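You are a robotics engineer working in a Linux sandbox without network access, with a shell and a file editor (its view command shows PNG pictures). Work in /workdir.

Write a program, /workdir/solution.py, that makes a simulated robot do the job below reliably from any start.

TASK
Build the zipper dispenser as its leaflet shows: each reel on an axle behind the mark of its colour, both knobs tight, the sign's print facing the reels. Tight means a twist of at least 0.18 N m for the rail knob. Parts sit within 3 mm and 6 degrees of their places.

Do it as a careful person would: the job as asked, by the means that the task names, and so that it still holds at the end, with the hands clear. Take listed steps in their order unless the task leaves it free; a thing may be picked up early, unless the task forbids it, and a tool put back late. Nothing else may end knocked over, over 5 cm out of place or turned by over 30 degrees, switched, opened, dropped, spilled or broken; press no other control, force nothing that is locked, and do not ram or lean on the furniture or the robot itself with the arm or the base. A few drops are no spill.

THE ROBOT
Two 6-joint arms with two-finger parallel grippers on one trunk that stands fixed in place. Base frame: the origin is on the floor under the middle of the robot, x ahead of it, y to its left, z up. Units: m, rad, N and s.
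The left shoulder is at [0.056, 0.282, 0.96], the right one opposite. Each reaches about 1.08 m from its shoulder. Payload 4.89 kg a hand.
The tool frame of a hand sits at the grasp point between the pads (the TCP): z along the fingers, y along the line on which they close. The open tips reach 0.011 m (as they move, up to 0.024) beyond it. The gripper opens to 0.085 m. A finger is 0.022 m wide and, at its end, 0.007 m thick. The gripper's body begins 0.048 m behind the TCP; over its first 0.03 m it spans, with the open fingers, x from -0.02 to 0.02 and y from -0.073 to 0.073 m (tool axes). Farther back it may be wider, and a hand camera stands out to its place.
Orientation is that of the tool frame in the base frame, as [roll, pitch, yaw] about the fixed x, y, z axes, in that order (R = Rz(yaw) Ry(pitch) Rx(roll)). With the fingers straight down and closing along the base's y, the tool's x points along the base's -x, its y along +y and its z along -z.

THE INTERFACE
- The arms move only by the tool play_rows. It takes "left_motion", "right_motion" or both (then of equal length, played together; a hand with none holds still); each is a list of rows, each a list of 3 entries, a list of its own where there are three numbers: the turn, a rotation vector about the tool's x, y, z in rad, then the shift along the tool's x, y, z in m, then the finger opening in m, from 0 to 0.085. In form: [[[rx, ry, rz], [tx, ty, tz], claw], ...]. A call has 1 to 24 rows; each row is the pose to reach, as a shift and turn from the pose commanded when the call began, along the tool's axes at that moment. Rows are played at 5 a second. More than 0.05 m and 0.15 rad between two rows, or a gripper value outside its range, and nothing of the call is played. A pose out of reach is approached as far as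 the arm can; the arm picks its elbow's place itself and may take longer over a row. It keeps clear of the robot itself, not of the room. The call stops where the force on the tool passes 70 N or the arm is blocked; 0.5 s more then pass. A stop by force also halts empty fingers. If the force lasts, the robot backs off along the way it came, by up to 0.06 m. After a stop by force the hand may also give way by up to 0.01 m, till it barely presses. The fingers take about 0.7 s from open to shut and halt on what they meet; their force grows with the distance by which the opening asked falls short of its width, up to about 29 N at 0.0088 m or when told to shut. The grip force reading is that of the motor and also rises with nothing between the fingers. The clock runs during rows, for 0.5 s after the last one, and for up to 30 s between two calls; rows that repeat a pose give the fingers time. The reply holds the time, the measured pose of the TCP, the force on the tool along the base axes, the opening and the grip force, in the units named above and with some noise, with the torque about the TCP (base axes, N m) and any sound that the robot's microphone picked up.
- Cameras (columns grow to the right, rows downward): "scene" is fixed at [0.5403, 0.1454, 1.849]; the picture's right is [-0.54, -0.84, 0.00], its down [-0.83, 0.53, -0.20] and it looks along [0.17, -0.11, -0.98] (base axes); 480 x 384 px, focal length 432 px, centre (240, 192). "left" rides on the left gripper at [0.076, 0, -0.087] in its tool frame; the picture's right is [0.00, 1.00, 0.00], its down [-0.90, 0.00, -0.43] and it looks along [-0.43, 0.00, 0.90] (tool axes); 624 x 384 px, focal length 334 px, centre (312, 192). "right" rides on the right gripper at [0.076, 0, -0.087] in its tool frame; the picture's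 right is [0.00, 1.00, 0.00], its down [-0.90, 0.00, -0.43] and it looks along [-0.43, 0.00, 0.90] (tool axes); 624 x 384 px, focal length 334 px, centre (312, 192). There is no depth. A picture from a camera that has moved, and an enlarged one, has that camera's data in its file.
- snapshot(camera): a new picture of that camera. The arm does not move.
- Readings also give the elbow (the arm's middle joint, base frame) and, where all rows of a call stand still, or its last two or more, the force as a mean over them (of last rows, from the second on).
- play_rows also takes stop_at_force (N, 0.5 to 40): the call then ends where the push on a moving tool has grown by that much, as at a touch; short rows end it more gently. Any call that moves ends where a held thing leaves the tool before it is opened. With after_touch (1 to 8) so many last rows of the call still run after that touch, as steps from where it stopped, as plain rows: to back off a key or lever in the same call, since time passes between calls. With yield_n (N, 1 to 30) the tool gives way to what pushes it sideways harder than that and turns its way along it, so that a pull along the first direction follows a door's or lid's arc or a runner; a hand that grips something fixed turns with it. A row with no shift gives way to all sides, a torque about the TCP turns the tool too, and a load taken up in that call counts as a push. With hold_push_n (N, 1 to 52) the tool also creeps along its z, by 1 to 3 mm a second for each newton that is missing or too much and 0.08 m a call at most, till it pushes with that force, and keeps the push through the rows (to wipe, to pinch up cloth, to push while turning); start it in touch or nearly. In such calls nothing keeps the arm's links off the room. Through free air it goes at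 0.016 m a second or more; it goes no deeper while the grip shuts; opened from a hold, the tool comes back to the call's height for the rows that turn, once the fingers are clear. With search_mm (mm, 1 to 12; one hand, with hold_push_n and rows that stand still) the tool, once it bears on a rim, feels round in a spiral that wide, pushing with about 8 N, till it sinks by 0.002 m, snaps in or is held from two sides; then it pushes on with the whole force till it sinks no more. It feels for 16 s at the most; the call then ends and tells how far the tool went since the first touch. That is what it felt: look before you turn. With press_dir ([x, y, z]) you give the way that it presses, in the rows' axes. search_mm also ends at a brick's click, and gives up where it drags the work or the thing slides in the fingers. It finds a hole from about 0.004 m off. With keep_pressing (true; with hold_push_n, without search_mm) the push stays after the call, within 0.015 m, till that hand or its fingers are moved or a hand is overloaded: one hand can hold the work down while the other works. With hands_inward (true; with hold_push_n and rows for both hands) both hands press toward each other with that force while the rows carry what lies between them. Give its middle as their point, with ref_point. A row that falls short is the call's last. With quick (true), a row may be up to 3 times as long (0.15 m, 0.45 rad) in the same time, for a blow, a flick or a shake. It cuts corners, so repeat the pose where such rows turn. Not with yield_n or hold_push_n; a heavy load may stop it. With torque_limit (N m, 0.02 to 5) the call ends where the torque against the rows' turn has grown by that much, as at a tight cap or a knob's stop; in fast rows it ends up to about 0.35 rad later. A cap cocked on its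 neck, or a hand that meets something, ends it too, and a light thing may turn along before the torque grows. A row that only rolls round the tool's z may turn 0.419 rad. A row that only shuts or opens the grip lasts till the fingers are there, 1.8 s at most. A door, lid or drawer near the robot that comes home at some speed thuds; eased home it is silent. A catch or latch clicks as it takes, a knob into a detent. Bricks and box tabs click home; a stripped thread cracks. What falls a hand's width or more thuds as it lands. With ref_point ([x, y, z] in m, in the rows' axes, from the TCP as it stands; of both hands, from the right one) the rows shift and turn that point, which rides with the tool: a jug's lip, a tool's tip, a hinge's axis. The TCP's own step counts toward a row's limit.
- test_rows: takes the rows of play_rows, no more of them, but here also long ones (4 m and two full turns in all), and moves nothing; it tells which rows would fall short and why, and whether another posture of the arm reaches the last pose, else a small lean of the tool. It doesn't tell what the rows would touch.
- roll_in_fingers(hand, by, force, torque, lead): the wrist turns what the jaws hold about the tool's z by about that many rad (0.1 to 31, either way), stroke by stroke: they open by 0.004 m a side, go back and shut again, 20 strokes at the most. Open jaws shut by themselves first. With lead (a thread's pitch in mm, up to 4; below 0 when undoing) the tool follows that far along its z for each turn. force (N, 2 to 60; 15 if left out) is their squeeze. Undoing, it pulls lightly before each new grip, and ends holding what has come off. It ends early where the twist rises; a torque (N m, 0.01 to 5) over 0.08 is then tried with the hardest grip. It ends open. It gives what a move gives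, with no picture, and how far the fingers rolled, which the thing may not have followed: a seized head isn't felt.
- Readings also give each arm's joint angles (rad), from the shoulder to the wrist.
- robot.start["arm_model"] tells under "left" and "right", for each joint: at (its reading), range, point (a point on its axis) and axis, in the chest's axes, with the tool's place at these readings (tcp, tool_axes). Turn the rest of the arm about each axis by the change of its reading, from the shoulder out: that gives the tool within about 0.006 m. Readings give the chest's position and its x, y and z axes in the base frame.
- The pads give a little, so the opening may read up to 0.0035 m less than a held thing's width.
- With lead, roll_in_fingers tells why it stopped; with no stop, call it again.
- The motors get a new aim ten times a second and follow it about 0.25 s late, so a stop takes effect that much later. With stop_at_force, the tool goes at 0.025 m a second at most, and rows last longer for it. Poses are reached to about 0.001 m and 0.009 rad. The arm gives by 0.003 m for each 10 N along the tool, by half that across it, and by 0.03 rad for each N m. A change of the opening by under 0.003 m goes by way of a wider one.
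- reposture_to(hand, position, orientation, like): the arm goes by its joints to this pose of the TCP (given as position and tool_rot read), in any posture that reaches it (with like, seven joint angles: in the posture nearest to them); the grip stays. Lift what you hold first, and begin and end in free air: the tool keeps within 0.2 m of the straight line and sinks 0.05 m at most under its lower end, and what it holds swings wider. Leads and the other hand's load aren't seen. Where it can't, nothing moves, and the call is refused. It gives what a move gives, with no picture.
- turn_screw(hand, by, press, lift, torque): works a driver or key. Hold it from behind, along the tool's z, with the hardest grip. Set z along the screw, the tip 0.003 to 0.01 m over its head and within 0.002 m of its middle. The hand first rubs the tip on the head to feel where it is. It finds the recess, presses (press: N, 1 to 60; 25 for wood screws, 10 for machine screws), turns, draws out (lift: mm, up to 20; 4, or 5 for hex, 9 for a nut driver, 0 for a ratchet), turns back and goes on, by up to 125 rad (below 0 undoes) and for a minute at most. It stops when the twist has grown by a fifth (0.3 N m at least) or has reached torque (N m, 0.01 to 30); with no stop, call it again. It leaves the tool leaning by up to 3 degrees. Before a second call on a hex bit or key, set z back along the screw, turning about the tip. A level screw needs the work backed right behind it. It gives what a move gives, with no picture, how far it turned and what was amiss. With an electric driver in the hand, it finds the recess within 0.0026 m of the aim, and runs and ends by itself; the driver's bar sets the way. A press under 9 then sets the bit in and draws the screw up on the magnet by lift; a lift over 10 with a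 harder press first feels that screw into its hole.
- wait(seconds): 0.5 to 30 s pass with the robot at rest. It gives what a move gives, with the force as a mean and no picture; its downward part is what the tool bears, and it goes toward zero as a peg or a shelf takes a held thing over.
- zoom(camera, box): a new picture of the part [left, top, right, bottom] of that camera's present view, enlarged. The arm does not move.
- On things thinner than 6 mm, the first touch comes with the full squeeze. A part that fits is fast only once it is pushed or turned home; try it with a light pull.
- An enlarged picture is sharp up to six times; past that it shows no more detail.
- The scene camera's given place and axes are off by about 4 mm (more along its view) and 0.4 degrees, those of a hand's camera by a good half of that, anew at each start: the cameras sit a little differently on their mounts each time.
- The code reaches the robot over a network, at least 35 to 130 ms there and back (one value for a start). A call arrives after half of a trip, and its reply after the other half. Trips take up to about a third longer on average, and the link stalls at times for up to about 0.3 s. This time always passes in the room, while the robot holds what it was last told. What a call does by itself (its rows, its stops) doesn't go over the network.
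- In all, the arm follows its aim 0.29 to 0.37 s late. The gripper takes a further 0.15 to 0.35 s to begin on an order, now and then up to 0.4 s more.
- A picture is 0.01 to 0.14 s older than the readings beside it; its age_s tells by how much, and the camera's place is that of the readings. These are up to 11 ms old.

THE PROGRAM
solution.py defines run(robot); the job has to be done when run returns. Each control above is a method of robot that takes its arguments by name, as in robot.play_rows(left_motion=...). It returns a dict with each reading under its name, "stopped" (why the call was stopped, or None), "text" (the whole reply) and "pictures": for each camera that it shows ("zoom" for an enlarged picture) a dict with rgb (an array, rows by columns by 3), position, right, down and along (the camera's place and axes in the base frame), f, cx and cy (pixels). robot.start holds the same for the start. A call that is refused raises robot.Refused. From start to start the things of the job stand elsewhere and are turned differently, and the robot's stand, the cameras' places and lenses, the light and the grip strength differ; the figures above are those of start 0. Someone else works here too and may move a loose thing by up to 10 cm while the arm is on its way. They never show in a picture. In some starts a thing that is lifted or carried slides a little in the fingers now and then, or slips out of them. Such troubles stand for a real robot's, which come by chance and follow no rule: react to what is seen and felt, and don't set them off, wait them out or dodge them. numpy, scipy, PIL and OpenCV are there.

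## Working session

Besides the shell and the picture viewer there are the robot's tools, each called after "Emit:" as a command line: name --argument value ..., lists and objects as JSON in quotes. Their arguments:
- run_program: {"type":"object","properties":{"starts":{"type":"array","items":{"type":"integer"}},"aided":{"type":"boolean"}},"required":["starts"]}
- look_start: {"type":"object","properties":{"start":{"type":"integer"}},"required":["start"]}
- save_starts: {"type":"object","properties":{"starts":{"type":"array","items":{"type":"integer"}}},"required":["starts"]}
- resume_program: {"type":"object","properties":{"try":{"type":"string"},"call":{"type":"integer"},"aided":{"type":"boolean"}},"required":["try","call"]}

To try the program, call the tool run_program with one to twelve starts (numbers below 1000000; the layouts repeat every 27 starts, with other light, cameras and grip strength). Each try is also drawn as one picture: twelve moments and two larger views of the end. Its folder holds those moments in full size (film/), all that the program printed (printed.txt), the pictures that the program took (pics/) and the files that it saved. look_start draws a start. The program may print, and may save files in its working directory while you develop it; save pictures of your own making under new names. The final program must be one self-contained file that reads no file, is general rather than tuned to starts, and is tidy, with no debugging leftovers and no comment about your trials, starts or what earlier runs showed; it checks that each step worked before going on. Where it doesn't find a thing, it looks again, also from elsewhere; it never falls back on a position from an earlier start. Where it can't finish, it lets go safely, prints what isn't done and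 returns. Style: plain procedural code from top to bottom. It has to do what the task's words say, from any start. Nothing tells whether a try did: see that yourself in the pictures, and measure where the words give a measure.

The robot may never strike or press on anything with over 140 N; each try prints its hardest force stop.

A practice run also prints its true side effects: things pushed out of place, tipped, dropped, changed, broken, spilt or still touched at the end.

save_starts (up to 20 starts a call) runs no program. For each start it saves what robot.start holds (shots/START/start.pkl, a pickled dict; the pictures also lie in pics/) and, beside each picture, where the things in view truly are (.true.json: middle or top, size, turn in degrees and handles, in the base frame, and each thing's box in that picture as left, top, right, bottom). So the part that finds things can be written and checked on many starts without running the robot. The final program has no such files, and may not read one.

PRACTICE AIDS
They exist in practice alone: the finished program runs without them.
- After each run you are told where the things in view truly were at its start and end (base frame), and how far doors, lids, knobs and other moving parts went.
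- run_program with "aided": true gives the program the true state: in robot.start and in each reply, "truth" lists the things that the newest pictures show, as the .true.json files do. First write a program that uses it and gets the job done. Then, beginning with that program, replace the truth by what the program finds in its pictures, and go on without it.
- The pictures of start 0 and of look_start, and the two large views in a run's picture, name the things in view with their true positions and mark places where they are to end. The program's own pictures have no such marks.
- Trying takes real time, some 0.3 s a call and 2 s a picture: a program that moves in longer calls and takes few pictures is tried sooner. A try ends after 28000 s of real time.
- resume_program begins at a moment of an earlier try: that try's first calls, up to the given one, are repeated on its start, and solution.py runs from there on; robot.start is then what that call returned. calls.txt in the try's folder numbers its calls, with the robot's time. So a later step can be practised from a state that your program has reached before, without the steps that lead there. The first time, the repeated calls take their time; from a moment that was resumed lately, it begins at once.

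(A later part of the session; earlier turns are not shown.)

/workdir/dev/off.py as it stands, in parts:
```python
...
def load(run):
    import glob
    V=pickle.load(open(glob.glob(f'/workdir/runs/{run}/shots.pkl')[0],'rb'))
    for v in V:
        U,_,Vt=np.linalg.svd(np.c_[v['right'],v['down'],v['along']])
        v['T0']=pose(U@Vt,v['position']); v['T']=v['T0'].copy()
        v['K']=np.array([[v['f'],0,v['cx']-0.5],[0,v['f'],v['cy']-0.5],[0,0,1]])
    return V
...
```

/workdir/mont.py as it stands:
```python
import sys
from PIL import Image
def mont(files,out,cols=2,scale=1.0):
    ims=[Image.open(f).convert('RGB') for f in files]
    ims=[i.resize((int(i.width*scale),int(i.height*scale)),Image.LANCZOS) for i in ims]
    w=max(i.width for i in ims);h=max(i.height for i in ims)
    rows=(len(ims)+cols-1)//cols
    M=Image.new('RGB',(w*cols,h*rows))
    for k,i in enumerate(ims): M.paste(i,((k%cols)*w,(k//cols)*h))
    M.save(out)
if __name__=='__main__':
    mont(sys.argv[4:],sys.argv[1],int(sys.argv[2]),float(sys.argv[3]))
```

```bash
cd /workdir && cat src/p2_vision.py
```

```text
# ---------------------------------------------------------------- pictures

TONE_STEP = 1 / 104


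def tones_of(rgb):
    """A smoothed picture on a logarithmic scale."""
    tones = cv2.GaussianBlur(np.log(rgb / np.float32(25) + 1), (0, 0), 0.7)
    return np.round(tones / TONE_STEP).astype(np.uint8)


def make_view(picture, camera, blockers=(), opening=None):
    """A picture with its camera's pose and the solids that block its sight."""
    axes = np.c_[picture["right"], picture["down"], picture["along"]]
    given = pose(Rotation.from_matrix(axes).as_matrix(), picture["position"])
    f, rgb = picture["f"], np.asarray(picture["rgb"])
    return {"camera": camera, "given": given, "pose": given @ STATE["mount"][camera], "rgb": rgb,
            "K": np.array([[f, 0, picture["cx"] - 0.5], [0, f, picture["cy"] - 0.5], [0, 0, 1]]),
            "tones": tones_of(rgb), "blockers": list(blockers), "opening": opening, "slack": 0.6 * MM}


def project(view, points):
    p = (points - view["pose"][:3, 3]) @ view["pose"][:3, :3] @ view["K"].T
    return p[..., :2] / np.maximum(p[..., 2:], 1e-3)


def in_picture(view, pixels, border=3):
    size = np.array(view["rgb"].shape[1::-1])
    return np.all((pixels > border) & (pixels < size - 1 - border), -1)


def sample(image, pixels):
    flat = np.clip(pixels, -9, 9999).astype(np.float32).reshape(-1, pixels.shape[-2], 2)
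    values = cv2.remap(image, flat, None, cv2.INTER_LINEAR, borderMode=cv2.BORDER_REPLICATE)
    return values.reshape(pixels.shape[:-1] + image.shape[2:])


def colour_at(views, points, others=()):
    """The median colour of points over the views that show them, white being 1."""
    found = [np.zeros((0, 3))]
    for view in views:
        pixels = project(view, points)
        free = np.isinf(first_hit(view["blockers"] + list(others), points, view["pose"][:3, 3]))
        colours = sample(view["rgb"], pixels) / STATE["white"][view["camera"]]
        found.append(colours[free & in_picture(view, pixels)])
    found = np.vstack(found)
    return np.median(found, 0) if len(found) else np.full(3, np.nan)


def hue(colour):
    return np.nan_to_num((colour + 0.03) / (colour + 0.03).sum(), nan=1 / 3)


# ------------------------------------------------------------ edge fitting

def visible_edges(part, view, others):
    """The points and directions of a part's edges that a view should show."""
    T, edges, eye = part["pose"], model_of(part)["edges"], view["pose"][:3, 3]
    points, rounding = place(T, edges[:, :3]), edges[:, 12:]
    along, normal1, normal2 = (edges[:, i:i + 3] @ T[:3, :3].T for i in (3, 6, 9))
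    sight, outward = unit(eye - points), normal1 + normal2
    front1, front2 = (normal1 * sight).sum(1) > 0.05, (normal2 * sight).sum(1) > 0.05
    grazing = unit(np.cross(along, sight))
    grazing[(grazing * outward).sum(1) < 0] *= -1
    points = points + rounding * np.where((front1 & front2)[:, None], unit(outward), grazing)
    seen = (front1 | front2 | ~outward.any(1)) & (np.abs((along * sight).sum(1)) < 0.97)
    seen &= in_picture(view, project(view, points), 5) & ~(front1 & front2 & (rounding[:, 0] > 1.2 * MM))
    points, along = points[seen], along[seen]
    seen = np.isinf(first_hit(solids_of(part), points, eye, -0.45 * MM))
    seen &= np.isinf(first_hit(view["blockers"] + list(others), points, eye, 1.5 * MM))
    return points[seen], along[seen]


def match_edges(part, view, reach, others=()):
    """Looks across each edge for a step in tone, up to reach (m) from it.

    Gives the points, each one's miss (m), how the miss changes as the point
    moves, the size of a pixel there, and how clear a step was found (0 to 1).
    """
    points, along = visible_edges(part, view, others)
    if not len(points):
        return points, np.zeros(0), points, np.zeros(0), np.zeros(0)
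    pixels = project(view, points)
    tangent = unit(project(view, points + along * MM) - pixels)
    normal = tangent[:, ::-1] * (1, -1)
    pixel = (points - view["pose"][:3, 3]) @ view["pose"][:3, 2] / view["K"][0, 0]
    span = max(2.0, reach / np.median(pixel))
    steps = np.arange(-np.ceil(span) - 1.5, np.ceil(span) + 1.6, 0.5)
    line = pixels[:, None] + normal[:, None] * steps[:, None]
    strips = sample(view["tones"], line + np.arange(-2, 3)[:, None, None, None] * tangent[:, None])
    strips = strips * np.float32(TONE_STEP)
    profile = strips.mean(0)
    slope = np.linalg.norm(profile[:, 2:] - profile[:, :-2], axis=-1)
    sideways = np.linalg.norm(strips[4] - strips[0], axis=-1)[:, 2:-2] / 4
    before, here, after, steps = slope[:, :-2], slope[:, 1:-1], slope[:, 2:], steps[2:-2]
    peaks = (here >= before) & (here > after) & (here > 0.018) & (sideways < 0.6 * here)
    worth = peaks * np.sqrt(np.minimum(here, 0.3)) * np.exp(-(steps / span) ** 2)
    at = np.arange(len(points)), worth.argmax(1)
    bend = np.minimum(before[at] - 2 * here[at] + after[at], -1e-6)
    miss = (steps[at[1]] + np.clip(0.25 * (before[at] - after[at]) / bend, -0.5, 0.5)) * pixel
    rate = np.stack([((project(view, points + 1e-5 * e) - pixels) * normal).sum(1)
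                     for e in np.eye(3)], 1) / 1e-5 * pixel[:, None]
    return points, miss, rate, pixel, (worth[at] > 0) * np.clip(20 * here[at] - 0.1, 0, 1)


def edge_equations(part, view, reach, others, about):
    """Weighted rows that tie a small motion of the part to its edges' misses."""
    points, miss, rate, pixel, clear = match_edges(part, view, reach, others)
    rows, found = np.c_[rate, np.cross(points - about, rate)], clear > 0
    noise = np.hypot(0.5 * pixel, 0.2 * MM)
    return rows[found], miss[found], noise[found], np.maximum(reach / 2.5, noise[found] * 0.7)


def solve_edges(rows, miss, noise, tolerance, stiffness, pull):
    """The robust least-squares step, with a spring toward the first guess."""
    step = np.zeros(rows.shape[1])
    for _ in range(4):
        weight = 0.3 / noise ** 2 / (1 + ((miss - rows @ step) / tolerance) ** 2) ** 2
        weighted = rows.T * weight
        step = np.linalg.solve(weighted @ rows + stiffness, weighted @ miss + stiffness @ pull)
    return step


def fit(part, views, reach=3 * MM, others=(), slack=(0.01,) * 3 + (0.2,) * 3, axes=np.eye(4), guess=None):
    """The part moved so that its edges lie on those in the views, beginning at a guessed pose.

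    slack tells how far it may shift along and turn about the given axes.
    Each view's camera may shift too, by a slack of its own.  The result's
    support is the share of the shown edge samples that the views bear out.
    """
    first, slid = part, np.zeros((len(views), 3))
    part = dict(part, pose=part["pose"] if guess is None else guess)
    spin = np.kron(np.eye(2), axes[:3, :3])
    stiffness = np.diag(np.repeat([1, 1] + [view["slack"] for view in views], 3) ** -2.0)
    stiffness[:6, :6] = spin @ np.diag(1 / np.square(slack)) @ spin.T
    shifted = views
    for r in np.maximum(reach * np.array([1, 1, 0.7, 0.5, 0.35, 0.25, 0.1]), 0.6 * MM):
        about, equations = middle_of(part), []
        for own, view in zip(np.eye(len(views)), shifted):
            rows, *rest = edge_equations(part, view, r, others, about)
            equations.append([np.c_[rows, np.kron(-own, rows[:, :3])]] + rest)
        pull = np.r_[middle_of(first) - about, turn_vector(first["pose"] @ inv(part["pose"])), -slid.ravel()]
        step = solve_edges(*map(np.concatenate, zip(*equations)), stiffness, pull)
        part["pose"], slid = nudged(part["pose"], step[:6], about), slid + step[6:].reshape(-1, 3)
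        shifted = [dict(view, pose=shift(by) @ view["pose"]) for view, by in zip(views, slid)]
    matching = np.concatenate([matching_edges(part, view, others) for view in shifted])
    strain = np.mean([(by @ by) / view["slack"] ** 2 for view, by in zip(views, slid)])
    return dict(part, shown=len(matching), support=matching.sum() / (len(matching) + 10) - 0.02 * strain)


def matching_edges(part, view, others):
    """How well a view bears out each of a part's visible edge samples."""
    _, miss, _, pixel, clear = match_edges(part, view, 1.2 * MM, others)
    return clear * (np.abs(miss) < np.hypot(0.7 * pixel, 0.35 * MM))


def improve(part, views, others, good, tries):
    """Betters a poor fit by swinging it about edges that match and sliding it along them."""
    chance, corners = np.random.default_rng(0), skin(MODELS[part["kind"]]["solids"], 1.0)
    for count in range(tries):
        view = views[count % len(views)]
        lines = np.hstack(visible_edges(part, view, others))[matching_edges(part, view, others) > 0.5]
        if part["support"] < good and len(lines):
            point, along = chance.choice(lines).reshape(2, 3)
            radius = np.linalg.norm(np.cross(place(part["pose"], corners) - point, along), axis=1).max()
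            step = np.outer(chance.normal(size=2) * (0.005, 0.015 / radius), along).ravel()
            tried = fit(dict(part, pose=nudged(part["pose"], step, point)), views, 4 * MM, others)
            part = best_of([part, tried], views, others) if tried["support"] > part["support"] else part
    return part


def refit(part, views, others, slack, axes=None, good=0.6):
    """The best fit near a part's pose, with wider guesses where the first is poor."""
    axes = shift(middle_of(part)) if axes is None else axes
    if part["kind"] == "knob":
        slack = np.minimum(slack, (1, 1, 1, 0.004, 0.004, 0.004))
    best = fit(part, views, 2.5 * MM, others, slack, axes)
    for step in np.random.default_rng(0).normal(size=(30, 2, 3)) * np.reshape(slack, (2, 3)):
        if best["support"] < good:
            guess = nudged(part["pose"], (step @ axes[:3, :3].T).ravel(), axes[:3, 3])
            tried = fit(part, views, 2.5 * MM, others, slack, axes, guess)
            best = tried if tried["support"] > best["support"] + 0.03 else best
    return best


def vouched(part, views, others):
    """A fit, an axle's with little more support than its ends have: any two parallel edges match its flanks."""
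    if part["kind"] != "axle":
        return part
    ends = dict(part, model=dict(MODELS["axle"], edges=AXLE_ENDS))
    ends = fit(ends, views, 1.5 * MM, others, (0.5 * MM,) * 3 + (0.005,) * 3)
    return dict(part, support=min(part["support"], ends["support"] + 0.08))


def best_of(fits, views, others):
    return max((vouched(part, views, others) for part in fits), key=lambda part: part["support"])


def edge_nearness(view, reach):
    """For twelve directions, how near each pixel lies to an edge that runs that way."""
    gx, gy = (cv2.Sobel(view["tones"], cv2.CV_32F, *order) for order in ((1, 0), (0, 1)))
    across = np.arctan2(2 * (gx * gy).sum(-1), (gx * gx - gy * gy).sum(-1)) / 2
    edges = cv2.Canny(view["tones"], 12, 24, L2gradient=True) > 0
    away = [ndimage.distance_transform_edt(~edges | (np.abs(np.cos(across - way)) > 0.25))
            for way in np.arange(12) * np.pi / 12]
    return np.exp(-(np.array(away, np.float32) / reach) ** 2)


def scan(part, views, others, poses, shifts):
    """For each of these poses of a part, the shift at which its edges best meet those in the views.

    Gives the shifted poses, the likeliest first.
    """
    total, count = np.zeros((len(poses), len(shifts))), np.full((len(poses), 1), 30)
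    for view in views:
        nearness = edge_nearness(view, 1.5 * MM * view["K"][0, 0] / distance(view["pose"], part["pose"]))
        for n, T in enumerate(poses):
            points, along = visible_edges(dict(part, pose=T), view, others)
            du, dv = (project(view, points + along * MM) - project(view, points)).T
            ways = np.round(np.arctan2(dv, du) * 12 / np.pi).astype(int) % 12
            pixels = project(view, points + shifts[:, None])
            inside = in_picture(view, pixels)
            u, v = np.moveaxis(np.round(pixels * inside[..., None]).astype(int), -1, 0)
            total[n] += (nearness[ways, v, u] * inside).sum(1)
            count[n] += len(points)
    return [shift(shifts[total[n].argmax()]) @ poses[n] for n in np.argsort(-(total / count).max(1))]


def on_anchor(view, anchor, others):
    """A view with its camera's pose set by what it shows of a part that stands still."""
    seen = refit(anchor, [dict(view, slack=0.1 * MM)], others, (0.001,) * 3 + (0.003,) * 3, good=0.45)
    if seen["support"] < 0.45:
        return dict(view, correction=np.eye(4), support=seen["support"], slack=1 * MM)
    correction = anchor["pose"] @ inv(seen["pose"])
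    return dict(view, pose=correction @ view["pose"], correction=correction, support=seen["support"],
                slack=0.2 * MM if seen["support"] > 0.6 else 0.6 * MM)


def calibrate(hand, views, base):
    """Fits a hand camera's mount to its views of the base; gives the base as that arm's readings have it.

    In the middle rounds the base is fitted to each view alone, which keeps the marks' double edges apart.
    """
    base, mount = dict(base), np.eye(4)
    stiffness = np.diag(np.array([0.05] * 3 + [0.002, 0.002, 0.2] + [0.003, 0.003, 0.006] + [0.006] * 3) ** -2)
    for count, reach in enumerate(np.array([8, 8, 6, 5, 12, 8, 4, 1.5, 1, 1]) * MM):
        about, equations = base["pose"][:3, 3], []
        for view in views:
            view["pose"] = view["given"] @ mount
            rows, miss, *rest = edge_equations(base, view, reach, (), about)
            if 4 <= count <= 6:
                own = refit(base, [dict(view, slack=0.1 * MM)], (), (0.003,) * 3 + (0.005,) * 3, good=0.75)
                if own["support"] > 0.65:
                    miss = rows @ np.r_[own["pose"][:3, 3] - about, turn_vector(own["pose"] @ inv(base["pose"]))]
            moment, R = rows[:, 3:] + np.cross(about - view["pose"][:3, 3], rows[:, :3]), view["pose"][:3, :3]
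            equations.append([np.c_[rows, -rows[:, :3] @ R, -moment @ R], miss] + rest)
        pull = np.r_[np.zeros(3), np.cross(base["pose"][:3, 2], EZ), -mount[:3, 3], -turn_vector(mount)]
        rows, miss, noise, tolerance = map(np.concatenate, zip(*equations))
        step = solve_edges(rows, miss, 4 * noise, 1.5 * tolerance, stiffness, pull)
        base["pose"], mount = nudged(base["pose"], step[:6], about), mount @ shift(step[6:9]) @ turn(step[9:])
    STATE["mount"][hand] = mount
    return dict(base, support=np.concatenate([matching_edges(base, view, ()) for view in views]).mean())


def white_in(views):
    """The colour that these views give to white: the brightest along the thin borders of the base's marks."""
    across = [(side * x, y, 0) for side in (1, -1) for x in np.arange(5, 9.1, 0.5) for y in (-8, 0, 8)]
    border = place(STATE["base"]["pose"], (np.array(MARKS)[:, None] + across).reshape(-1, 3) * MM)
    colours = np.vstack([sample(view["rgb"], project(view, border)) for view in views])
    return 0.95 * np.median(colours[colours.min(1) >= np.percentile(colours.min(1), 85)], 0)


def search_base(views):
    """A rough pose of the base: where the views look most like a drawing of it."""
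    cell, size, origin = 0.004, 85, np.array([0.3, -0.8])
< truncated lines 277-325 >
...own from a with the depths that it shares with b (0: none)."""
    eye, f, size = a["pose"][:3, 3], 334.0, (960, 700)
    baseline = distance(a["pose"], b["pose"])
    x = (b["pose"][:3, 3] - eye) / baseline
    y = unit(np.cross(-EZ, x))
    down = {"pose": pose(np.c_[x, y, np.cross(x, y)], eye),
            "K": np.array([[f, 0, size[0] / 2 + 70], [0, f, size[1] / 2], [0, 0, 1]])}
    least = f * baseline / (eye[2] + 0.1)
    images, masks = [], []
    for view, slide in ((a, 0), (b, least)):
        K = down["K"] + slide * np.outer(EX, EZ)
        warp = K @ down["pose"][:3, :3].T @ view["pose"][:3, :3] @ inv(view["K"])
        images.append(cv2.warpPerspective(view["rgb"], warp, size, flags=cv2.INTER_CUBIC,
                                          borderMode=cv2.BORDER_REPLICATE))
        masks.append(cv2.warpPerspective(clear_mask(view), warp, size, flags=cv2.INTER_NEAREST))
    matcher = cv2.StereoSGBM_create(0, 176, 5, P1=300, P2=2000, disp12MaxDiff=1, preFilterCap=15,
                                    uniquenessRatio=10, speckleWindowSize=60, speckleRange=1,
                                    mode=cv2.STEREO_SGBM_MODE_SGBM_3WAY)
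    disparity = matcher.compute(*images) / np.float32(16)
    row, column = np.indices(disparity.shape)
    shared = masks[0] & masks[1][row, np.clip(column - disparity, 0, size[0] - 1).astype(int)]
    depths = f * baseline / (disparity + least)
    valid = (disparity > 0) & (shared > 0)
    left, top, width, height = cv2.boundingRect(valid.astype(np.uint8))
    depths = np.where(valid, depths, 0)[top:top + height, left:left + width]
    down["depths"] = np.pad(depths, 1).astype(np.float16)
    down["K"][:2, 2] -= left - 1, top - 1
    return down


def cell_points(heights):
    """The middles of the map's cells, at these heights."""
    xy = (np.moveaxis(np.indices(heights.shape), 0, -1) + 0.5) * CELL + STATE["corner"][:2]
    return np.dstack([xy, heights])


def cells_of(points):
    index = np.floor((points[..., :2] - STATE["corner"][:2]) / CELL).astype(int)
    return np.clip(index[..., 0], 0, MAP_CELLS[0] - 1), np.clip(index[..., 1], 0, MAP_CELLS[1] - 1)


def surface_points(pairs):
    """The places where the pairs' depths gather."""
    votes = np.zeros(MAP_CELLS, np.uint8)
    for pair in pairs:
        row, column = np.nonzero(pair["depths"])
        rays = np.c_[column, row, np.ones(len(row))] @ inv(pair["K"]).T
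        points = place(pair["pose"], rays * pair["depths"][row, column, None])
        index = np.floor((points - STATE["corner"]) / CELL).astype(int)
        votes[tuple(index[np.all((index >= 0) & (index < MAP_CELLS), 1)].T)] += 1
    found = []
    for i in range(1, MAP_CELLS[0] - 1):
        sheet = ndimage.correlate(votes[i - 1:i + 2].sum(0, np.float32), [[1, 2, 1]] * 3)
        j, k = np.nonzero(((sheet >= 10) & (sheet >= ndimage.maximum_filter1d(sheet, 5, 1)))[:, 1:-1])
        below, at, above = (sheet[j, k + n] for n in range(3))
        level = k + 1 + 0.5 * (below - above) / np.minimum(below - 2 * at + above, -1)
        found.append(np.c_[np.full(len(j), i), j, level])
    return STATE["corner"] + (np.vstack(found) + 0.5) * CELL


def stereo_heights(views):
    """The height of the top surface in each cell; NaN where none was seen."""
    pairs = [stereo_depths(a, b) for a, b in itertools.combinations(views, 2)
             if a["camera"] == b["camera"] and 0.06 < distance(a["pose"], b["pose"]) < 0.13]
    points = surface_points(pairs)
    # A surface counts where more pairs see it than see through it.
    seen, through = np.zeros((2, len(points)))
    for pair in pairs:
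        last = np.array(pair["depths"].shape[::-1]) - 1
        column, row = np.clip(project(pair, points) + 0.5, 0, last).astype(int).T
        beyond = pair["depths"][row, column] - (points - pair["pose"][:3, 3]) @ pair["pose"][:3, 2]
        seen += np.abs(beyond) < 4 * MM
        through += beyond > 8 * MM
    points = points[(seen >= 2) & (seen > 0.7 * through)]
    heights = np.zeros(MAP_CELLS[:2], np.float32)
    np.maximum.at(heights, cells_of(points), points[:, 2])
    return np.where(ndimage.binary_opening(heights > 0, np.ones((2, 2))), heights, np.nan)


def map_colours(views, heights):
    """The colour of each cell, from the three views that stand most nearly over it."""
    points = cell_points(heights)
    away, colours = np.full((3,) + heights.shape, 9.0), np.zeros((3,) + points.shape, np.float32)
    for view in views:
        pixels = project(view, points)
        aside = np.linalg.norm(points[..., :2] - view["pose"][:2, 3], axis=-1)
        better = in_picture(view, pixels) & (sample(clear_mask(view), pixels) > 0) & (aside < away.max(0))
        slot = (away[:, better].argmax(0), *np.nonzero(better))
        away[slot] = aside[better]
        colours[slot] = sample(view["rgb"], pixels)[better] / STATE["white"][view["camera"]]
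    return np.median(colours, 0)


def disc(radius):
    cells = int(round(radius / CELL))
    return cv2.getStructuringElement(cv2.MORPH_ELLIPSE, (2 * cells + 1, 2 * cells + 1))


def filled(heights):
    """Heights with each gap taken from the nearest seen cell, and how far that is."""
    away, nearest = ndimage.distance_transform_edt(np.isnan(heights), return_indices=True)
    return heights[tuple(nearest)], away * CELL


def is_green(colours):
    r, g, b = np.moveaxis(colours, -1, 0)
    return (g > 1.1 * r) & (g > 1.08 * b) & (g > 0.18)


def hull_of(mask):
    hull = np.zeros(mask.shape, np.uint8)
    cv2.fillConvexPoly(hull, cv2.convexHull(cv2.findNonZero(mask.astype(np.uint8))), 1)
    return hull > 0


def make_map(views):
    """Heights and colours of the bench, with the tray and bench made flat."""
    seen = stereo_heights(views)
    base = STATE["base"]["pose"][:3, 3]
    tray = base[2] - BASE_HEIGHT * MM
    bench = np.median(seen[seen < tray - 3 * MM])
    heights, away = filled(seen)
    heights = cv2.medianBlur(heights, 3)
    x, y, _ = np.moveaxis(cell_points(heights), -1, 0)
    top = ndimage.binary_opening(np.abs(seen - bench) < 4 * MM, disc(0.012))
    behind = x > base[0] + 0.1
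    past_edge = ~hull_of(top) & ~behind & (away > 0)
    felt = is_green(map_colours(views, np.full_like(heights, tray)))
    heights = np.where(felt & (heights < tray + 0.03), np.minimum(heights, tray), heights)
    heights = np.where(past_edge, bench, np.maximum(heights, bench)).astype(np.float32)
    # What stands unseen at the back may be tall, and a wall may rise where the bench ends.
    unseen = np.where(behind, np.minimum(2.2 * np.maximum(away - 5 * MM, 0), bench + 0.3 - heights), 0)
    unseen[y > y[top].max() - 8 * MM] = 2.0
    return {"heights": heights, "unseen": unseen.astype(np.float32), "known": away < 3 * MM,
            "clutter": np.where((away == 0) | past_edge, heights, np.nan), "fringe": np.zeros_like(felt),
            "colours": map_colours(views, heights), "bench": bench, "tray": tray, "views": views}


# ----------------------------------------------------------- finding parts

def top_of(solids, xy):
    """The height of solids over points of the plane; -inf beside them."""
    high = np.c_[xy, np.full(len(xy), 2.0)]
    return 2.0 - 4.0 * first_hit(solids, high, high - 4.0 * EZ)


def resting_turns(kind, odd):
    """The usual or the odd ways a part may lie, before it is turned about the vertical."""
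    tilts, rolls = {
        "upright": (np.linspace(0, 180, 17), (0, 90)), "reel": ((0, 90), (0,)), "axle": ((0, 90), (0,)),
        "knob": ((0, 90), (0,)), "rail": ((0,), (0,)), "sign": ((0,), (0,))}[kind]
    if odd:
        aslant = range(15, 166, 15)
        tilts, rolls = {
            "upright": (aslant, (18, 36, 54, 72, 108, 126, 144, 162)), "rail": ((90, 180), (90,)),
            "sign": ((-90, -70, -30, 30, 70, 90), (90,))}.get(kind, (aslant, (0,)))
    return [turn(np.radians(tilt) * EX) @ turn(np.radians(roll) * EZ)
            for tilt, roll in itertools.product(tilts, rolls) if tilt or not roll]


def could_be(kind, colours):
    """The cells whose colour suits this kind of part."""
    r, g, b = np.moveaxis(colours, -1, 0)
    most, least = colours.max(-1), colours.min(-1)
    if kind == "upright":
        return (r > 1.04 * g) & (r > 1.25 * b)
    if kind == "knob":
        return (most < 0.42) & (most - least < 0.07)
    if kind in ("axle", "rail"):
        return (most > 0.38) & (most - least < 0.2 * most) & ~is_green(colours)
    return ~is_green(colours) | (kind == "sign")


def stencil(kind, T):
    """Cell offsets under a turned part with its heights there, and the same round it."""
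    solids = moved(T, MODELS[kind]["solids"])
    corners = skin(solids, 1.0)
    size = (np.abs(corners[:, :2]).max(0) / CELL).astype(int) + 7
    offsets = np.moveaxis(np.indices(2 * size + 1), 0, -1) - size
    top = top_of(solids, offsets.reshape(-1, 2) * CELL).reshape(offsets.shape[:2])
    away, nearest = ndimage.distance_transform_edt(np.isinf(top), return_indices=True)
    top = top[tuple(nearest)]
    under = (away == 0) & (top > cv2.dilate(top, np.ones((3, 3))) - 6 * MM)
    picks = []
    for mask, heights in ((under, top), ((away > 2.4) & (away < 3.6), top)):
        keep = np.random.default_rng(0).permutation(mask.sum())[:90]
        picks += [offsets[mask][keep], heights[mask][keep]]
    return picks + [corners[:, 2].min()]


def stencil_scores(kind, T, seeds, suits):
    """How well the turned part explains the map at each seed cell, and its height there."""
    heights, known = STATE["map"]["heights"], STATE["map"]["known"]
    under, top, around, rim, lowest = stencil(kind, T)
    row = (MAP_CELLS[1], 1)
    under, around = (((seeds @ row)[:, None] + cells @ row) % heights.size for cells in (under, around))
    heights, known, suits = heights.ravel(), known.ravel(), suits.ravel()
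    rest = heights[under] - top.astype(np.float32)
    z = np.sort(rest, 1)[:, len(top) // 2]
    tolerance = 4 * MM if kind == "upright" else 6 * MM
    fits = np.where(known[under], np.exp(-((rest - z[:, None]) / tolerance) ** 2), 0.5) * suits[under]
    apart = np.maximum((heights[around] < z[:, None] + rim - 7 * MM) | ~suits[around], 0.8 * ~known[around])
    return fits.mean(1) * apart.mean(1) * (z + lowest > STATE["map"]["bench"] - 7 * MM), z


def nearest_views(views, point, count):
    views = sorted(views, key=lambda view: np.linalg.norm(view["pose"][:2, 3] - point[:2]))[:3 * count]
    return [view for view in views if in_picture(view, project(view, point), 25)
            and np.isinf(first_hit(view["blockers"], point[None], view["pose"][:3, 3], 3 * MM)[0])][:count]


def guesses_for(kind, count, taken, odd):
    """The poses of a part that best explain the map, several for each likely place."""
    heights, suits = STATE["map"]["heights"], could_be(kind, STATE["map"]["colours"])
    points = cell_points(heights)
    suits &= gap_to(taken, points) > 3 * MM
    least = {"reel": 0.018, "sign": 0.06}.get(kind, 0.007)
    raised = suits & (heights > STATE["map"]["bench"] + least) & STATE["map"]["known"]
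    raised = ndimage.binary_opening(raised, np.ones((2, 2)))
    raised &= np.indices(raised.shape).sum(0) % 2 == 0
    seeds = np.argwhere(raised)
    seeds = seeds[seeds[:, 0] % 2 == 0] if kind in ("upright", "reel") else seeds
    centre = shift(-MODELS[kind]["solids"][0][0][:3, 3])
    step = {"rail": 2, "sign": 3}.get(kind, 10)
    best = []
    for rest in resting_turns(kind, odd):
        symmetric = MODELS[kind]["round"] and abs(rest[2, 2]) > 0.99
        for yaw in np.radians(np.arange(0, 1 if symmetric else 360 if kind == "upright" else 180, step)):
            T = turn(yaw * EZ) @ rest @ centre
            score, z = stencil_scores(kind, T, seeds, suits)
            for n in np.argsort(-score)[:40]:
                if score[n] > 0.25:
                    best.append((score[n], shift([*points[tuple(seeds[n])][:2], z[n]]) @ T))
    guesses, middles = [], np.zeros((0, 3))
    for score, T in sorted(best, key=lambda found: -found[0]):
        part = {"kind": kind, "pose": T, "likeness": score}
        near = [guesses[n] for n in np.nonzero(np.linalg.norm(middles - middle_of(part), axis=1) < 0.03)[0]]
        if len(near) < 8 and (not near or score > 0.6 * near[0]["likeness"]) and not any(
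                np.all(np.less(offness(part, g["pose"]), (6 * MM, 0.3))) for g in near):
            guesses.append(part)
            middles = np.vstack([middles, middle_of(part)])
        if len(guesses) >= 12 * count:
            break
    return guesses


def offness(part, target):
    """By how far and by what angle a part is off a pose, its symmetry aside."""
    model = MODELS[part["kind"]]
    same = target @ np.array(model["same"])
    if model["round"]:
        angles = np.arccos(np.clip(same[:, :3, 2] @ part["pose"][:3, 2], -1, 1))
    else:
        angles = angle(same, part["pose"])
    return distance(target, part["pose"]), angles.min()


def at_any_heading(part, views, others):
    """The best fit of a part that may be turned any way about the vertical, near its place."""
    poses = [nudged(part["pose"], np.r_[0, 0, 0, a * EZ], middle_of(part)) for a in np.radians(range(0, 360, 5))]
    shifts = np.array([(x, y, 0) for x in range(-24, 25, 2) for y in range(-24, 25, 2)]) * MM
    fits = [fit(dict(part, pose=T), views, 4 * MM, others) for T in scan(part, views[:4], others, poses, shifts)[:5]]
    return best_of(fits, views, others)


def search_parts(kind, count, others, odd):
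    """Up to count parts of a kind in the map, apart from the known others."""
    taken = [solid for part in others for solid in solids_of(part)]
    fitted, rescanned = [], []
    for guess in guesses_for(kind, count, taken, odd):
        guess["views"] = nearest_views(STATE["map"]["views"], middle_of(guess), 8)
        if guess["views"]:
            fitted.append(fit(guess, guess["views"], 4 * MM, taken, (0.004,) * 3 + (0.1,) * 3))
    fitted = [vouched(part, part["views"], taken) for part in fitted]
    # On a plain ground the map blurs a part's outline, and only the edges in the views tell its heading.
    for part in fitted:
        settled = rescanned + [rival for rival in fitted if rival["support"] > 0.5]
        if part["likeness"] > 0.45 and all(np.linalg.norm(middle_of(p) - middle_of(part)) > 0.04 for p in settled):
            rescanned += [part, at_any_heading(part, part["views"], taken)]
    # A part may stand in one of the holes in the base's slab.
    found, filled_up = [], [solid for part in others for solid in solids_of(part)[part["kind"] == "base":]]
    for part in sorted(fitted + rescanned[1::2], key=lambda p: -p["support"] - 0.3 * p["likeness"]):
        inside = place(part["pose"], 0.8 * skin(MODELS[kind]["solids"], 0.01))
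        if len(found) < count and (gap_to(filled_up, inside) < 2 * MM).mean() < 0.08:
            found.append(improve(part, part["views"], taken, 0.6, 30) if part["likeness"] > 0.6 else part)
            filled_up += solids_of(found[-1])
    return found
```

```bash
cd /workdir && sed -n 274,327p src/p2_vision.py; python3 - <<'E'
import pickle,json,glob,numpy as np
np.set_printoptions(precision=3,suppress=True,linewidth=200)
for s in sorted(int(x.split('/')[1]) for x in glob.glob('shots/*')):
    d=pickle.load(open(f'shots/{s}/start.pkl','rb'))
    t=json.load(open(f'shots/{s}/pics/000_scene.true.json'))
    t=t if isinstance(t,list) else t.get('things',t)
    if s==20: print(list(d.keys())); print(t[:1])
    sg=[x for x in t if 'sign' in x.get('name','') or 'yellow' in x.get('name','')]
    print(s,'L',np.array(d['left_position']),np.array(d['left_tool_rot']),'R',np.array(d['right_position']),np.array(d['right_tool_rot']),[(x['name'][:4],x.get('middle'),x.get('turn') or x.get('turn_deg')) for x in sg], np.array(d['pictures']['scene']['position']))
E
```

```text
def search_base(views):
    """A rough pose of the base: where the views look most like a drawing of it."""
    cell, size, origin = 0.004, 85, np.array([0.3, -0.8])
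    x, y = (np.indices((size * 4, size * 4)) - size * 2 + 0.5) * cell / 4 / MM
    drawing = np.where((np.abs(x) < 81) & (np.abs(y) < 145), 0.3, 0.4)
    for places, half_x, half_y, tone in ((MORTISES, 18, 7, 0.0), ([SIGN_SLOT], 3, 80, 0.0),
                                         (MARKS, 8, 15, 0.9), (MARKS, 5.5, 12.5, 0.5)):
        for px, py, _ in places:
            drawing[(np.abs(x - px) < half_x) & (np.abs(y - py) < half_y)] = tone
    drawing = cv2.resize(drawing.astype(np.float32), (size, size), interpolation=cv2.INTER_AREA)
    drawing -= cv2.GaussianBlur(drawing, (0, 0), 4)
    grid = np.moveaxis(np.indices((250, 400)), 0, -1) * cell + origin
    best = (-1, None)
    for z in np.arange(0.70, 0.86, 0.01):
        points = np.dstack([grid, np.full(grid.shape[:2], z)])
        total, count = 0, 0
        for view in views:
            pixels = project(view, points)
            tones = sample(cv2.GaussianBlur(view["tones"].mean(2) * TONE_STEP, (0, 0), 0.8), pixels)
            shown = in_picture(view, pixels) & (sample(clear_mask(view), pixels) > 0)
            total, count = total + shown * (tones - cv2.GaussianBlur(tones, (0, 0), 4)), count + shown
        plan = (total / np.maximum(count, 1)).astype(np.float32)
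        plan += np.float32(0.02) * np.sign(np.sin(grid[..., 0] * 700) * np.sin(grid[..., 1] * 700))
        for yaw in np.arange(-45, 46, 3):
            turned = ndimage.rotate(drawing, yaw, reshape=False, order=1)
            _, score, _, at = cv2.minMaxLoc(cv2.matchTemplate(plan, turned, cv2.TM_CCOEFF_NORMED))
            if score > best[0]:
                middle = origin + (np.array(at[::-1]) + (size - 1) / 2) * cell
                best = score, shift([*middle, z]) @ turn(np.radians(yaw) * EZ)
    return best


# -------------------------------------------------------------- height map

CELL = 0.002
MAP_CORNER = np.array([-0.34, -0.72, -0.06])
MAP_CELLS = (350, 720, 130)


def clear_mask(view):
    """The pixels that the camera's own fingers leave free."""
    mask = np.ones(view["rgb"].shape[:2], np.uint8)
    if view["opening"] is not None:
        tool = view["pose"] @ inv(CAMERA)
        for solid in moved(tool, finger_solids(view["opening"])):
            corners = project(view, skin([solid], 1.0)).astype(np.int32)
            cv2.fillConvexPoly(mask, cv2.convexHull(corners), 0)
    return cv2.erode(mask, np.ones((21, 21), np.uint8))


def stereo_depths(a, b):
    """A view straight down from a with the depths that it shares with b (0: none)."""
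    eye, f, size = a["pose"][:3, 3], 334.0, (960, 700)
    baseline = distance(a["pose"], b["pose"])
0 L [0.555 0.271 1.065] [-3.141  0.     3.142] R [ 0.546 -0.126  1.068] [3.14 0.   3.14] [('yell', None, None), ('head', None, None)] [0.54  0.145 1.849]
1 L [0.657 0.195 1.026] [3.142 0.    3.14 ] R [ 0.612 -0.33   1.034] [-3.141  0.     3.14 ] [('yell', None, None), ('head', None, None)] [ 0.537 -0.321  1.784]
2 L [0.673 0.33  1.091] [-3.142  0.     3.142] R [ 0.519 -0.212  1.056] [3.141 0.    3.14 ] [('yell', None, None), ('head', None, None)] [ 0.569 -0.067  1.841]
3 L [0.634 0.377 1.07 ] [-3.142  0.    -3.142] R [ 0.597 -0.263  1.065] [ 3.141  0.    -3.141] [('yell', None, None), ('head', None, None)] [0.544 0.149 1.825]
4 L [0.58  0.251 1.022] [-3.141  0.     3.141] R [ 0.651 -0.43   1.064] [-3.142  0.     3.141] [('yell', None, None), ('head', None, None)] [0.554 0.088 1.815]
5 L [0.506 0.32  1.069] [-3.141  0.     3.141] R [ 0.686 -0.264  1.028] [-3.142  0.     3.141] [('yell', None, None), ('head', None, None)] [0.558 0.04  1.833]
6 L [0.532 0.305 1.016] [-3.141  0.    -3.141] R [ 0.595 -0.24   1.076] [-3.141  0.    -3.142] [('yell', None, None), ('head', None, None)] [ 0.328 -0.014  1.788]
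7 L [0.519 0.212 0.995] [-3.141  0.    -3.141] R [ 0.593 -0.251  1.071] [-3.142  0.     3.142] [('yell', None, None), ('head', None, None)] [0.458 0.161 1.775]
8 L [0.659 0.305 1.072] [3.141 0.    3.14 ] R [ 0.672 -0.335  1.036] [3.141 0.    3.142] [('yell', None, None), ('head', None, None)] [ 0.42  -0.041  1.821]
9 L [0.559 0.265 0.997] [-3.142  0.    -3.141] R [ 0.656 -0.258  1.072] [-3.141  0.    -3.142] [('yell', None, None), ('head', None, None)] [ 0.544 -0.009  1.842]
10 L [0.679 0.313 1.066] [-3.142  0.    -3.141] R [ 0.692 -0.276  1.048] [-3.141  0.    -3.141] [('yell', None, None), ('head', None, None)] [ 0.224 -0.753  1.234]
11 L [0.583 0.333 1.004] [ 3.142  0.    -3.141] R [ 0.654 -0.195  1.065] [-3.141  0.    -3.142] [('yell', None, None), ('head', None, None)] [0.371 0.073 1.791]
17 L [0.512 0.229 1.068] [ 3.142  0.    -3.142] R [ 0.579 -0.307  1.045] [3.141 0.    3.142] [('yell', None, None), ('head', None, None)] [ 0.551 -0.239  1.858]
['stopped', 'text', 't', 'left_position', 'left_tool_rot', 'left_ft_force', 'left_moment', 'left_grip_width', 'left_finger_force', 'left_joint angles', 'left_elbow', 'right_position', 'right_tool_rot', 'right_ft_force', 'right_moment', 'right_grip_width', 'right_finger_force', 'right_joint angles', 'right_elbow', 'chest position', 'chest axes', 'pictures', 'arm_model']
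[{'name': 'slotted upright', 'centre': [0.932, 0.239, 0.781], 'size': [0.024, 0.05, 0.082], 'yaw': -38.0, 'tilt': 0, 'foot_top_z': [0.74, 0.822], 'box': [360, 164, 375, 189]}]
20 L [0.204 0.794 1.006] [3.142 0.    3.141] R [0.56  0.001 1.027] [ 3.142  0.    -3.142] [('yell', None, None), ('head', None, None)] [0.387 0.013 2.192]
22 L [0.682 0.368 1.018] [-3.141  0.     3.142] R [ 0.642 -0.239  1.018] [-3.142  0.     3.141] [('yell', None, None), ('head', None, None)] [0.378 0.127 1.828]
23 L [0.543 0.274 1.086] [ 3.142  0.    -3.141] R [ 0.52  -0.209  1.095] [-3.142  0.     3.14 ] [('yell', None, None), ('head', None, None)] [0.497 0.177 1.81 ]
24 L [0.168 0.808 1.028] [3.142 0.    3.141] R [0.468 0.075 0.998] [-3.141  0.     3.141] [('yell', None, None), ('head', None, None)] [0.547 0.074 1.863]
25 L [0.555 0.303 1.039] [ 3.142  0.    -3.141] R [ 0.621 -0.304  1.092] [-3.142  0.    -3.141] [('yell', None, None), ('head', None, None)] [ 0.493 -0.019  1.849]
26 L [0.596 0.307 0.995] [-3.141  0.    -3.142] R [ 0.541 -0.147  1.073] [-3.142  0.     3.14 ] [('yell', None, None), ('head', None, None)] [0.607 0.288 1.775]
47 L [0.205 0.785 1.069] [ 3.141 -0.001 -3.141] R [0.556 0.066 1.02 ] [-3.141  0.     3.14 ] [('yell', None, None), ('head', None, None)] [0.288 0.259 1.862]
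```

```bash
cd /workdir && python3 mont.py /tmp/m.png 3 1.0 shots/{20,22,23,24,25,26}/pics/000_scene.png && grep -n "" src/p1_shapes.py | sed -n 1,40p && grep -n "SHOULDER\|MIRROR\|def arm_" src/p1_shapes.py
```

```text
1:"""Builds the zipper dispenser: uprights, rail, knobs, reels on axles, sign.
2:
3:The hand cameras are calibrated on the dispenser's base and survey the bench
4:into a height map.  Parts are found in that map and located by fitting their
5:edges to close pictures.  Grasps and paths are planned against the map.
6:Poses are 4 x 4 matrices in the robot's base frame; units are m, rad and N.
7:"""
8:import collections
9:import functools
10:import itertools
11:
12:import cv2
13:import numpy as np
14:from scipy import ndimage
15:from scipy.spatial.transform import Rotation
16:
17:MM = 0.001
18:HANDS = ("left", "right")
19:EX, EY, EZ = np.eye(3)
20:STATE = {}
21:
22:
23:# ---------------------------------------------------------------- geometry
24:
25:def pose(rot=np.eye(3), at=(0, 0, 0)):
26:    out = np.eye(4)
27:    out[:3, :3], out[:3, 3] = rot, at
28:    return out
29:
30:
31:def shift(by):
32:    return pose(at=by)
33:
34:
35:def turn(vector):
36:    return pose(Rotation.from_rotvec(vector).as_matrix())
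37:
38:
39:def turn_vector(T):
40:    return Rotation.from_matrix(T[..., :3, :3]).as_rotvec()
294:SHOULDER = np.array([0.06, -0.42, 0.96])
297:MIRROR = {"right": np.eye(4), "left": np.diag([1.0, -1, 1, 1])}
328:def arm_joints(hand, T):
330:    T = MIRROR[hand] @ T @ MIRROR[hand]
332:    p = T[..., :3, 3] - HAND * z - SHOULDER
350:def arm_shape(hand, q):
355:    at_elbow = SHOULDER + UPPER_ARM * (np.sin(lean) * out + np.cos(lean) * EZ)
367:    return MIRROR[hand] @ T @ MIRROR[hand], np.stack(points, -2) @ MIRROR[hand][:3, :3]
```

View /tmp/m.png

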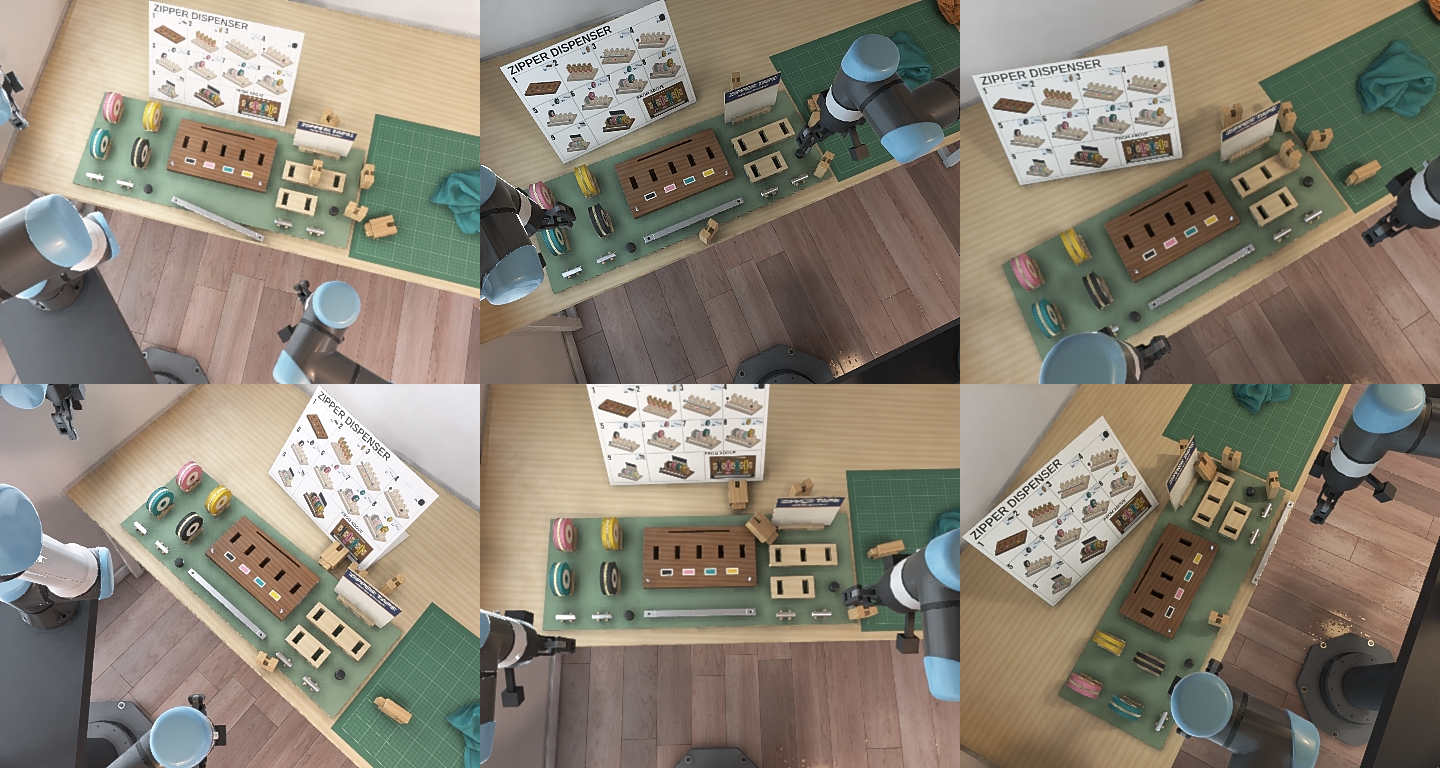

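```bash
cd /workdir && sed -n 40,368p src/p1_shapes.py | sed -n 205,330p; python3 - <<'E'
import pickle,json,glob,numpy as np
np.set_printoptions(precision=3,suppress=True,linewidth=200)
for s in (0,17,20,47,24,22,23,25,26):
    d=pickle.load(open(f'shots/{s}/start.pkl','rb'))
    t=json.load(open(f'shots/{s}/pics/000_scene.true.json'))
    print(s,'chest',d['chest position'],d['chest axes'][0],'L',d['left_joint angles'],d['left_elbow'],'R',d['right_joint angles'],d['right_elbow'])
    if s>17:
        for x in t:
            if s in(20,24,47) or 'upright' in x['name'] or 'rail' in x['name'] or 'sign' in x['name']: print('    ',x['name'],x['centre'],x['yaw'],x['tilt'])
E
```

```text
                            edge((8, 0, 6), (8, 115, 6), EX, -EZ, 0.5, 6)]
                           + [offset(part, (0, y, 0)) for y in (128, -128) for part in (
                               block(8, 12, (0, 14), 0.5, 3.5),
                               circle(4, 14, 1, 16), circle(4, 0, -1, 16))]),
        "same": HALF_TURNS, "round": False},
    "knob": {
        "solids": [cylinder(9.5, (0, 20)), cylinder(12.2, (0, 17))],
        "edges": np.vstack([circle(12.7, 20, 1, 48, 3.5), circle(12, 0, -1, 48, 0.1),
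                            circle(3.3, 0, -1, 24), flanks(12.7, (4, 16), 8)]),
        "same": [np.eye(4)], "round": True},
    "axle": {
        "solids": [cylinder(5.6, (-24, 24))],
        "edges": np.vstack([AXLE_ENDS, flanks(6, (-21, 21), 20)]),
        "same": END_FOR_END, "round": True},
    "reel": {
        "solids": [cylinder(40.4, (-13, 13)), cylinder(42, (11.5, 13)), cylinder(42, (-13, -11.5))],
        "edges": np.vstack([ring for side in (1, -1) for ring in (
            circle(42, 13 * side, side, 72, 0.3), circle(42, 11.5 * side, -side, 48, 0.1),
            circle(40.9, 2.55 * side, side, 72, 0.05), circle(24, 13 * side, side, 48),
            circle(12, 13 * side, side, 24))]),
        "same": END_FOR_END, "round": True, "face": EZ},
    "sign": {
        "solids": [box((-2.5, 2.5), (-80, 80), (0, 150))],
        "edges": np.array([row for row in block(2.5, 80, (0, 150), 0.2, 4)
                           if row[2] > 1 * MM or abs(row[1]) > 62 * MM]),
        "same": [np.eye(4)], "round": False, "face": EX},
}


def model_of(part):
    return part.get("model", MODELS[part["kind"]])


def solids_of(part):
    return moved(part["pose"], model_of(part)["solids"])


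def middle_of(part):
    return spot(part["pose"], MODELS[part["kind"]]["solids"][0][0][:3, 3])


def on_base(at, up=0):
    """The pose of a place on the base that is given in mm."""
    return STATE["base"]["pose"] @ shift((np.array(at) + up * EZ) * MM)


# ------------------------------------------------------------ hand and arm

CAMERA = pose(np.c_[EY, [-0.9033, 0, -0.4291], [-0.4291, 0, 0.9033]], (0.076, 0, -0.087))
UPPER_ARM, FOREARM, SIDE_STEP, WRIST, HAND = 0.425, 0.392, 0.134, 0.1, 0.242
SHOULDER = np.array([0.06, -0.42, 0.96])
JOINT_RANGE = np.array([[-1.5, 1.5], [-1.5, 1.8], [0.2, 2.7],
                        [-1.0, 4.6], [0.35, 2.5], [-2.97, 2.97]])
MIRROR = {"right": np.eye(4), "left": np.diag([1.0, -1, 1, 1])}
WIDEST = 0.085


def tip_reach(opening):
    """How far the finger tips reach beyond the TCP."""
    return np.sqrt(0.0571 ** 2 - (0.0376 - (WIDEST - opening) / 2) ** 2) - 0.032


def finger_solids(opening):
    w, t = opening / 2 / MM, tip_reach(opening) / MM
    corner = [np.interp(w, (0, 13, 25, 43), v) for v in ((55, 59, 63, 63), (-62, -68, -74, -85))]
    solids = []
    for s in (1, -1):
        inner, outer = (s * (w + 7.5), t - 44), (s * (w + 26), t - 50)
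        middle = (s * (0.6 * (w + 7.5) + 5.2), 0.6 * (t - 44) - 31)
        solids += [box((-11, 11), (s * w, s * (w + 7)), (t - 38, t)),
                   box((-8, 8), (s * (w + 6), s * (w + 13)), (t - 40, t - 6)),
                   link(inner, outer, 14, 6.5), link(outer, (s * corner[0], corner[1]), 14, 6.5),
                   link(inner, middle, 14, 6), link(middle, (s * 13, -77), 19.5, 6)]
    return solids


def hand_solids(opening):
    housing = (CAMERA @ shift((0, 0, -0.013)), np.full(3, 0.014), False)
    return finger_solids(opening) + [
        box((-15, 15), (-26, 26), (-70, -47)), box((-15, 15), (-43, 43), (-102, -64)),
        cylinder(39, (-200, -99)), box((-56, -30), (-17, 17), (-120, -80)),
        box((36, 72), (-8, 8), (-126, -100)), housing]


def arm_joints(hand, T):
    """Joint angles (elbow up) for tool poses, and whether the arm has them."""
    T = MIRROR[hand] @ T @ MIRROR[hand]
    x, z = T[..., :3, 0], T[..., :3, 2]
    p = T[..., :3, 3] - HAND * z - SHOULDER
    swing = np.arctan2(p[..., 1], p[..., 0]) - np.arcsin(
        np.clip(SIDE_STEP / np.hypot(p[..., 0], p[..., 1]), -1, 1))
    out = np.stack([np.cos(swing), np.sin(swing), 0 * swing], -1)
    across = np.cross(EZ, out)
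    axis = unit(np.cross(z, across))
    wrist = p - WRIST * axis
    r, h = (wrist * out).sum(-1), wrist[..., 2]
    elbow = np.arccos(np.clip(
        (r * r + h * h - UPPER_ARM ** 2 - FOREARM ** 2) / (2 * UPPER_ARM * FOREARM), -1, 1))
    lean = np.arctan2(r, h) - np.arctan2(FOREARM * np.sin(elbow), UPPER_ARM + FOREARM * np.cos(elbow))
    q = np.stack([swing, lean, elbow,
                  lean + elbow + np.arctan2(axis[..., 2], (axis * out).sum(-1)),
                  np.arccos(np.clip((z * across).sum(-1), -1, 1)),
                  np.arctan2((np.cross(x, axis) * z).sum(-1), -(axis * x).sum(-1))], -1)
    return q, np.all((q > JOINT_RANGE[:, 0]) & (q < JOINT_RANGE[:, 1]), -1)


def arm_shape(hand, q):
    """Tool poses for joint angles, and points along the arm's middle line."""
    swing, lean, elbow, bend, tilt, roll = (q[..., i, None] for i in range(6))
    out = np.cos(swing) * EX + np.sin(swing) * EY
    across = np.cross(EZ, out)
    at_elbow = SHOULDER + UPPER_ARM * (np.sin(lean) * out + np.cos(lean) * EZ)
    at_wrist = at_elbow + FOREARM * (np.sin(lean + elbow) * out + np.cos(lean + elbow) * EZ)
    axis = np.cos(bend - lean - elbow) * out + np.sin(bend - lean - elbow) * EZ
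    z = np.sin(tilt) * np.cross(across, axis) + np.cos(tilt) * across
    x = -np.cos(roll) * axis - np.sin(roll) * np.cross(z, axis)
    knee = at_wrist + SIDE_STEP * across
    root = knee + WRIST * axis
    T = np.zeros(q.shape[:-1] + (4, 4))
    T[..., :3, :], T[..., 3, 3] = np.stack([x, np.cross(z, x), z, root + HAND * z], -1), 1
    points = [at_elbow + t * (at_wrist - at_elbow) for t in (0, 0.25, 0.5, 0.75, 1)]
    points += [at_elbow + SIDE_STEP * across, (at_wrist + knee) / 2, knee - 0.02 * axis,
               (knee + root) / 2, root - 0.02 * z, root + 0.04 * z]
    return MIRROR[hand] @ T @ MIRROR[hand], np.stack(points, -2) @ MIRROR[hand][:3, :3]

0 chest [0.0, 0.0001, 0.9599] [1.0, -0.0004, 0.0] L [0.028, 0.035, 0.0, 1.737, 1.772, 1.571, 0.028] [0.0727, 0.4111, 1.384] R [0.305, 0.155, 0.0, 1.593, 1.751, 1.571, 0.307] [0.1198, -0.3936, 1.3794]
17 chest [0.0002, -0.0001, 0.9601] [1.0, -0.0004, 0.0] L [0.124, -0.031, 0.0, 1.792, 1.763, 1.571, 0.124] [0.0457, 0.4175, 1.3822] R [-0.04, 0.08, 0.0, 1.74, 1.82, 1.571, -0.04] [0.096, -0.4146, 1.3829]
20 chest [-0.0001, 0.0, 0.96] [1.0, 0.0, 0.0] L [-1.543, -0.222, 0.0, 2.121, 1.899, 1.571, -1.543] [0.0627, 0.3252, 1.3725] R [0.494, 0.38, 0.0, 1.412, 1.792, 1.571, 0.492] [0.1956, -0.3377, 1.3548]Traceback (most recent call last):
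  File "<stdin>", line 9, in <module>
TypeError: string indices must be integers, not 'str'
```

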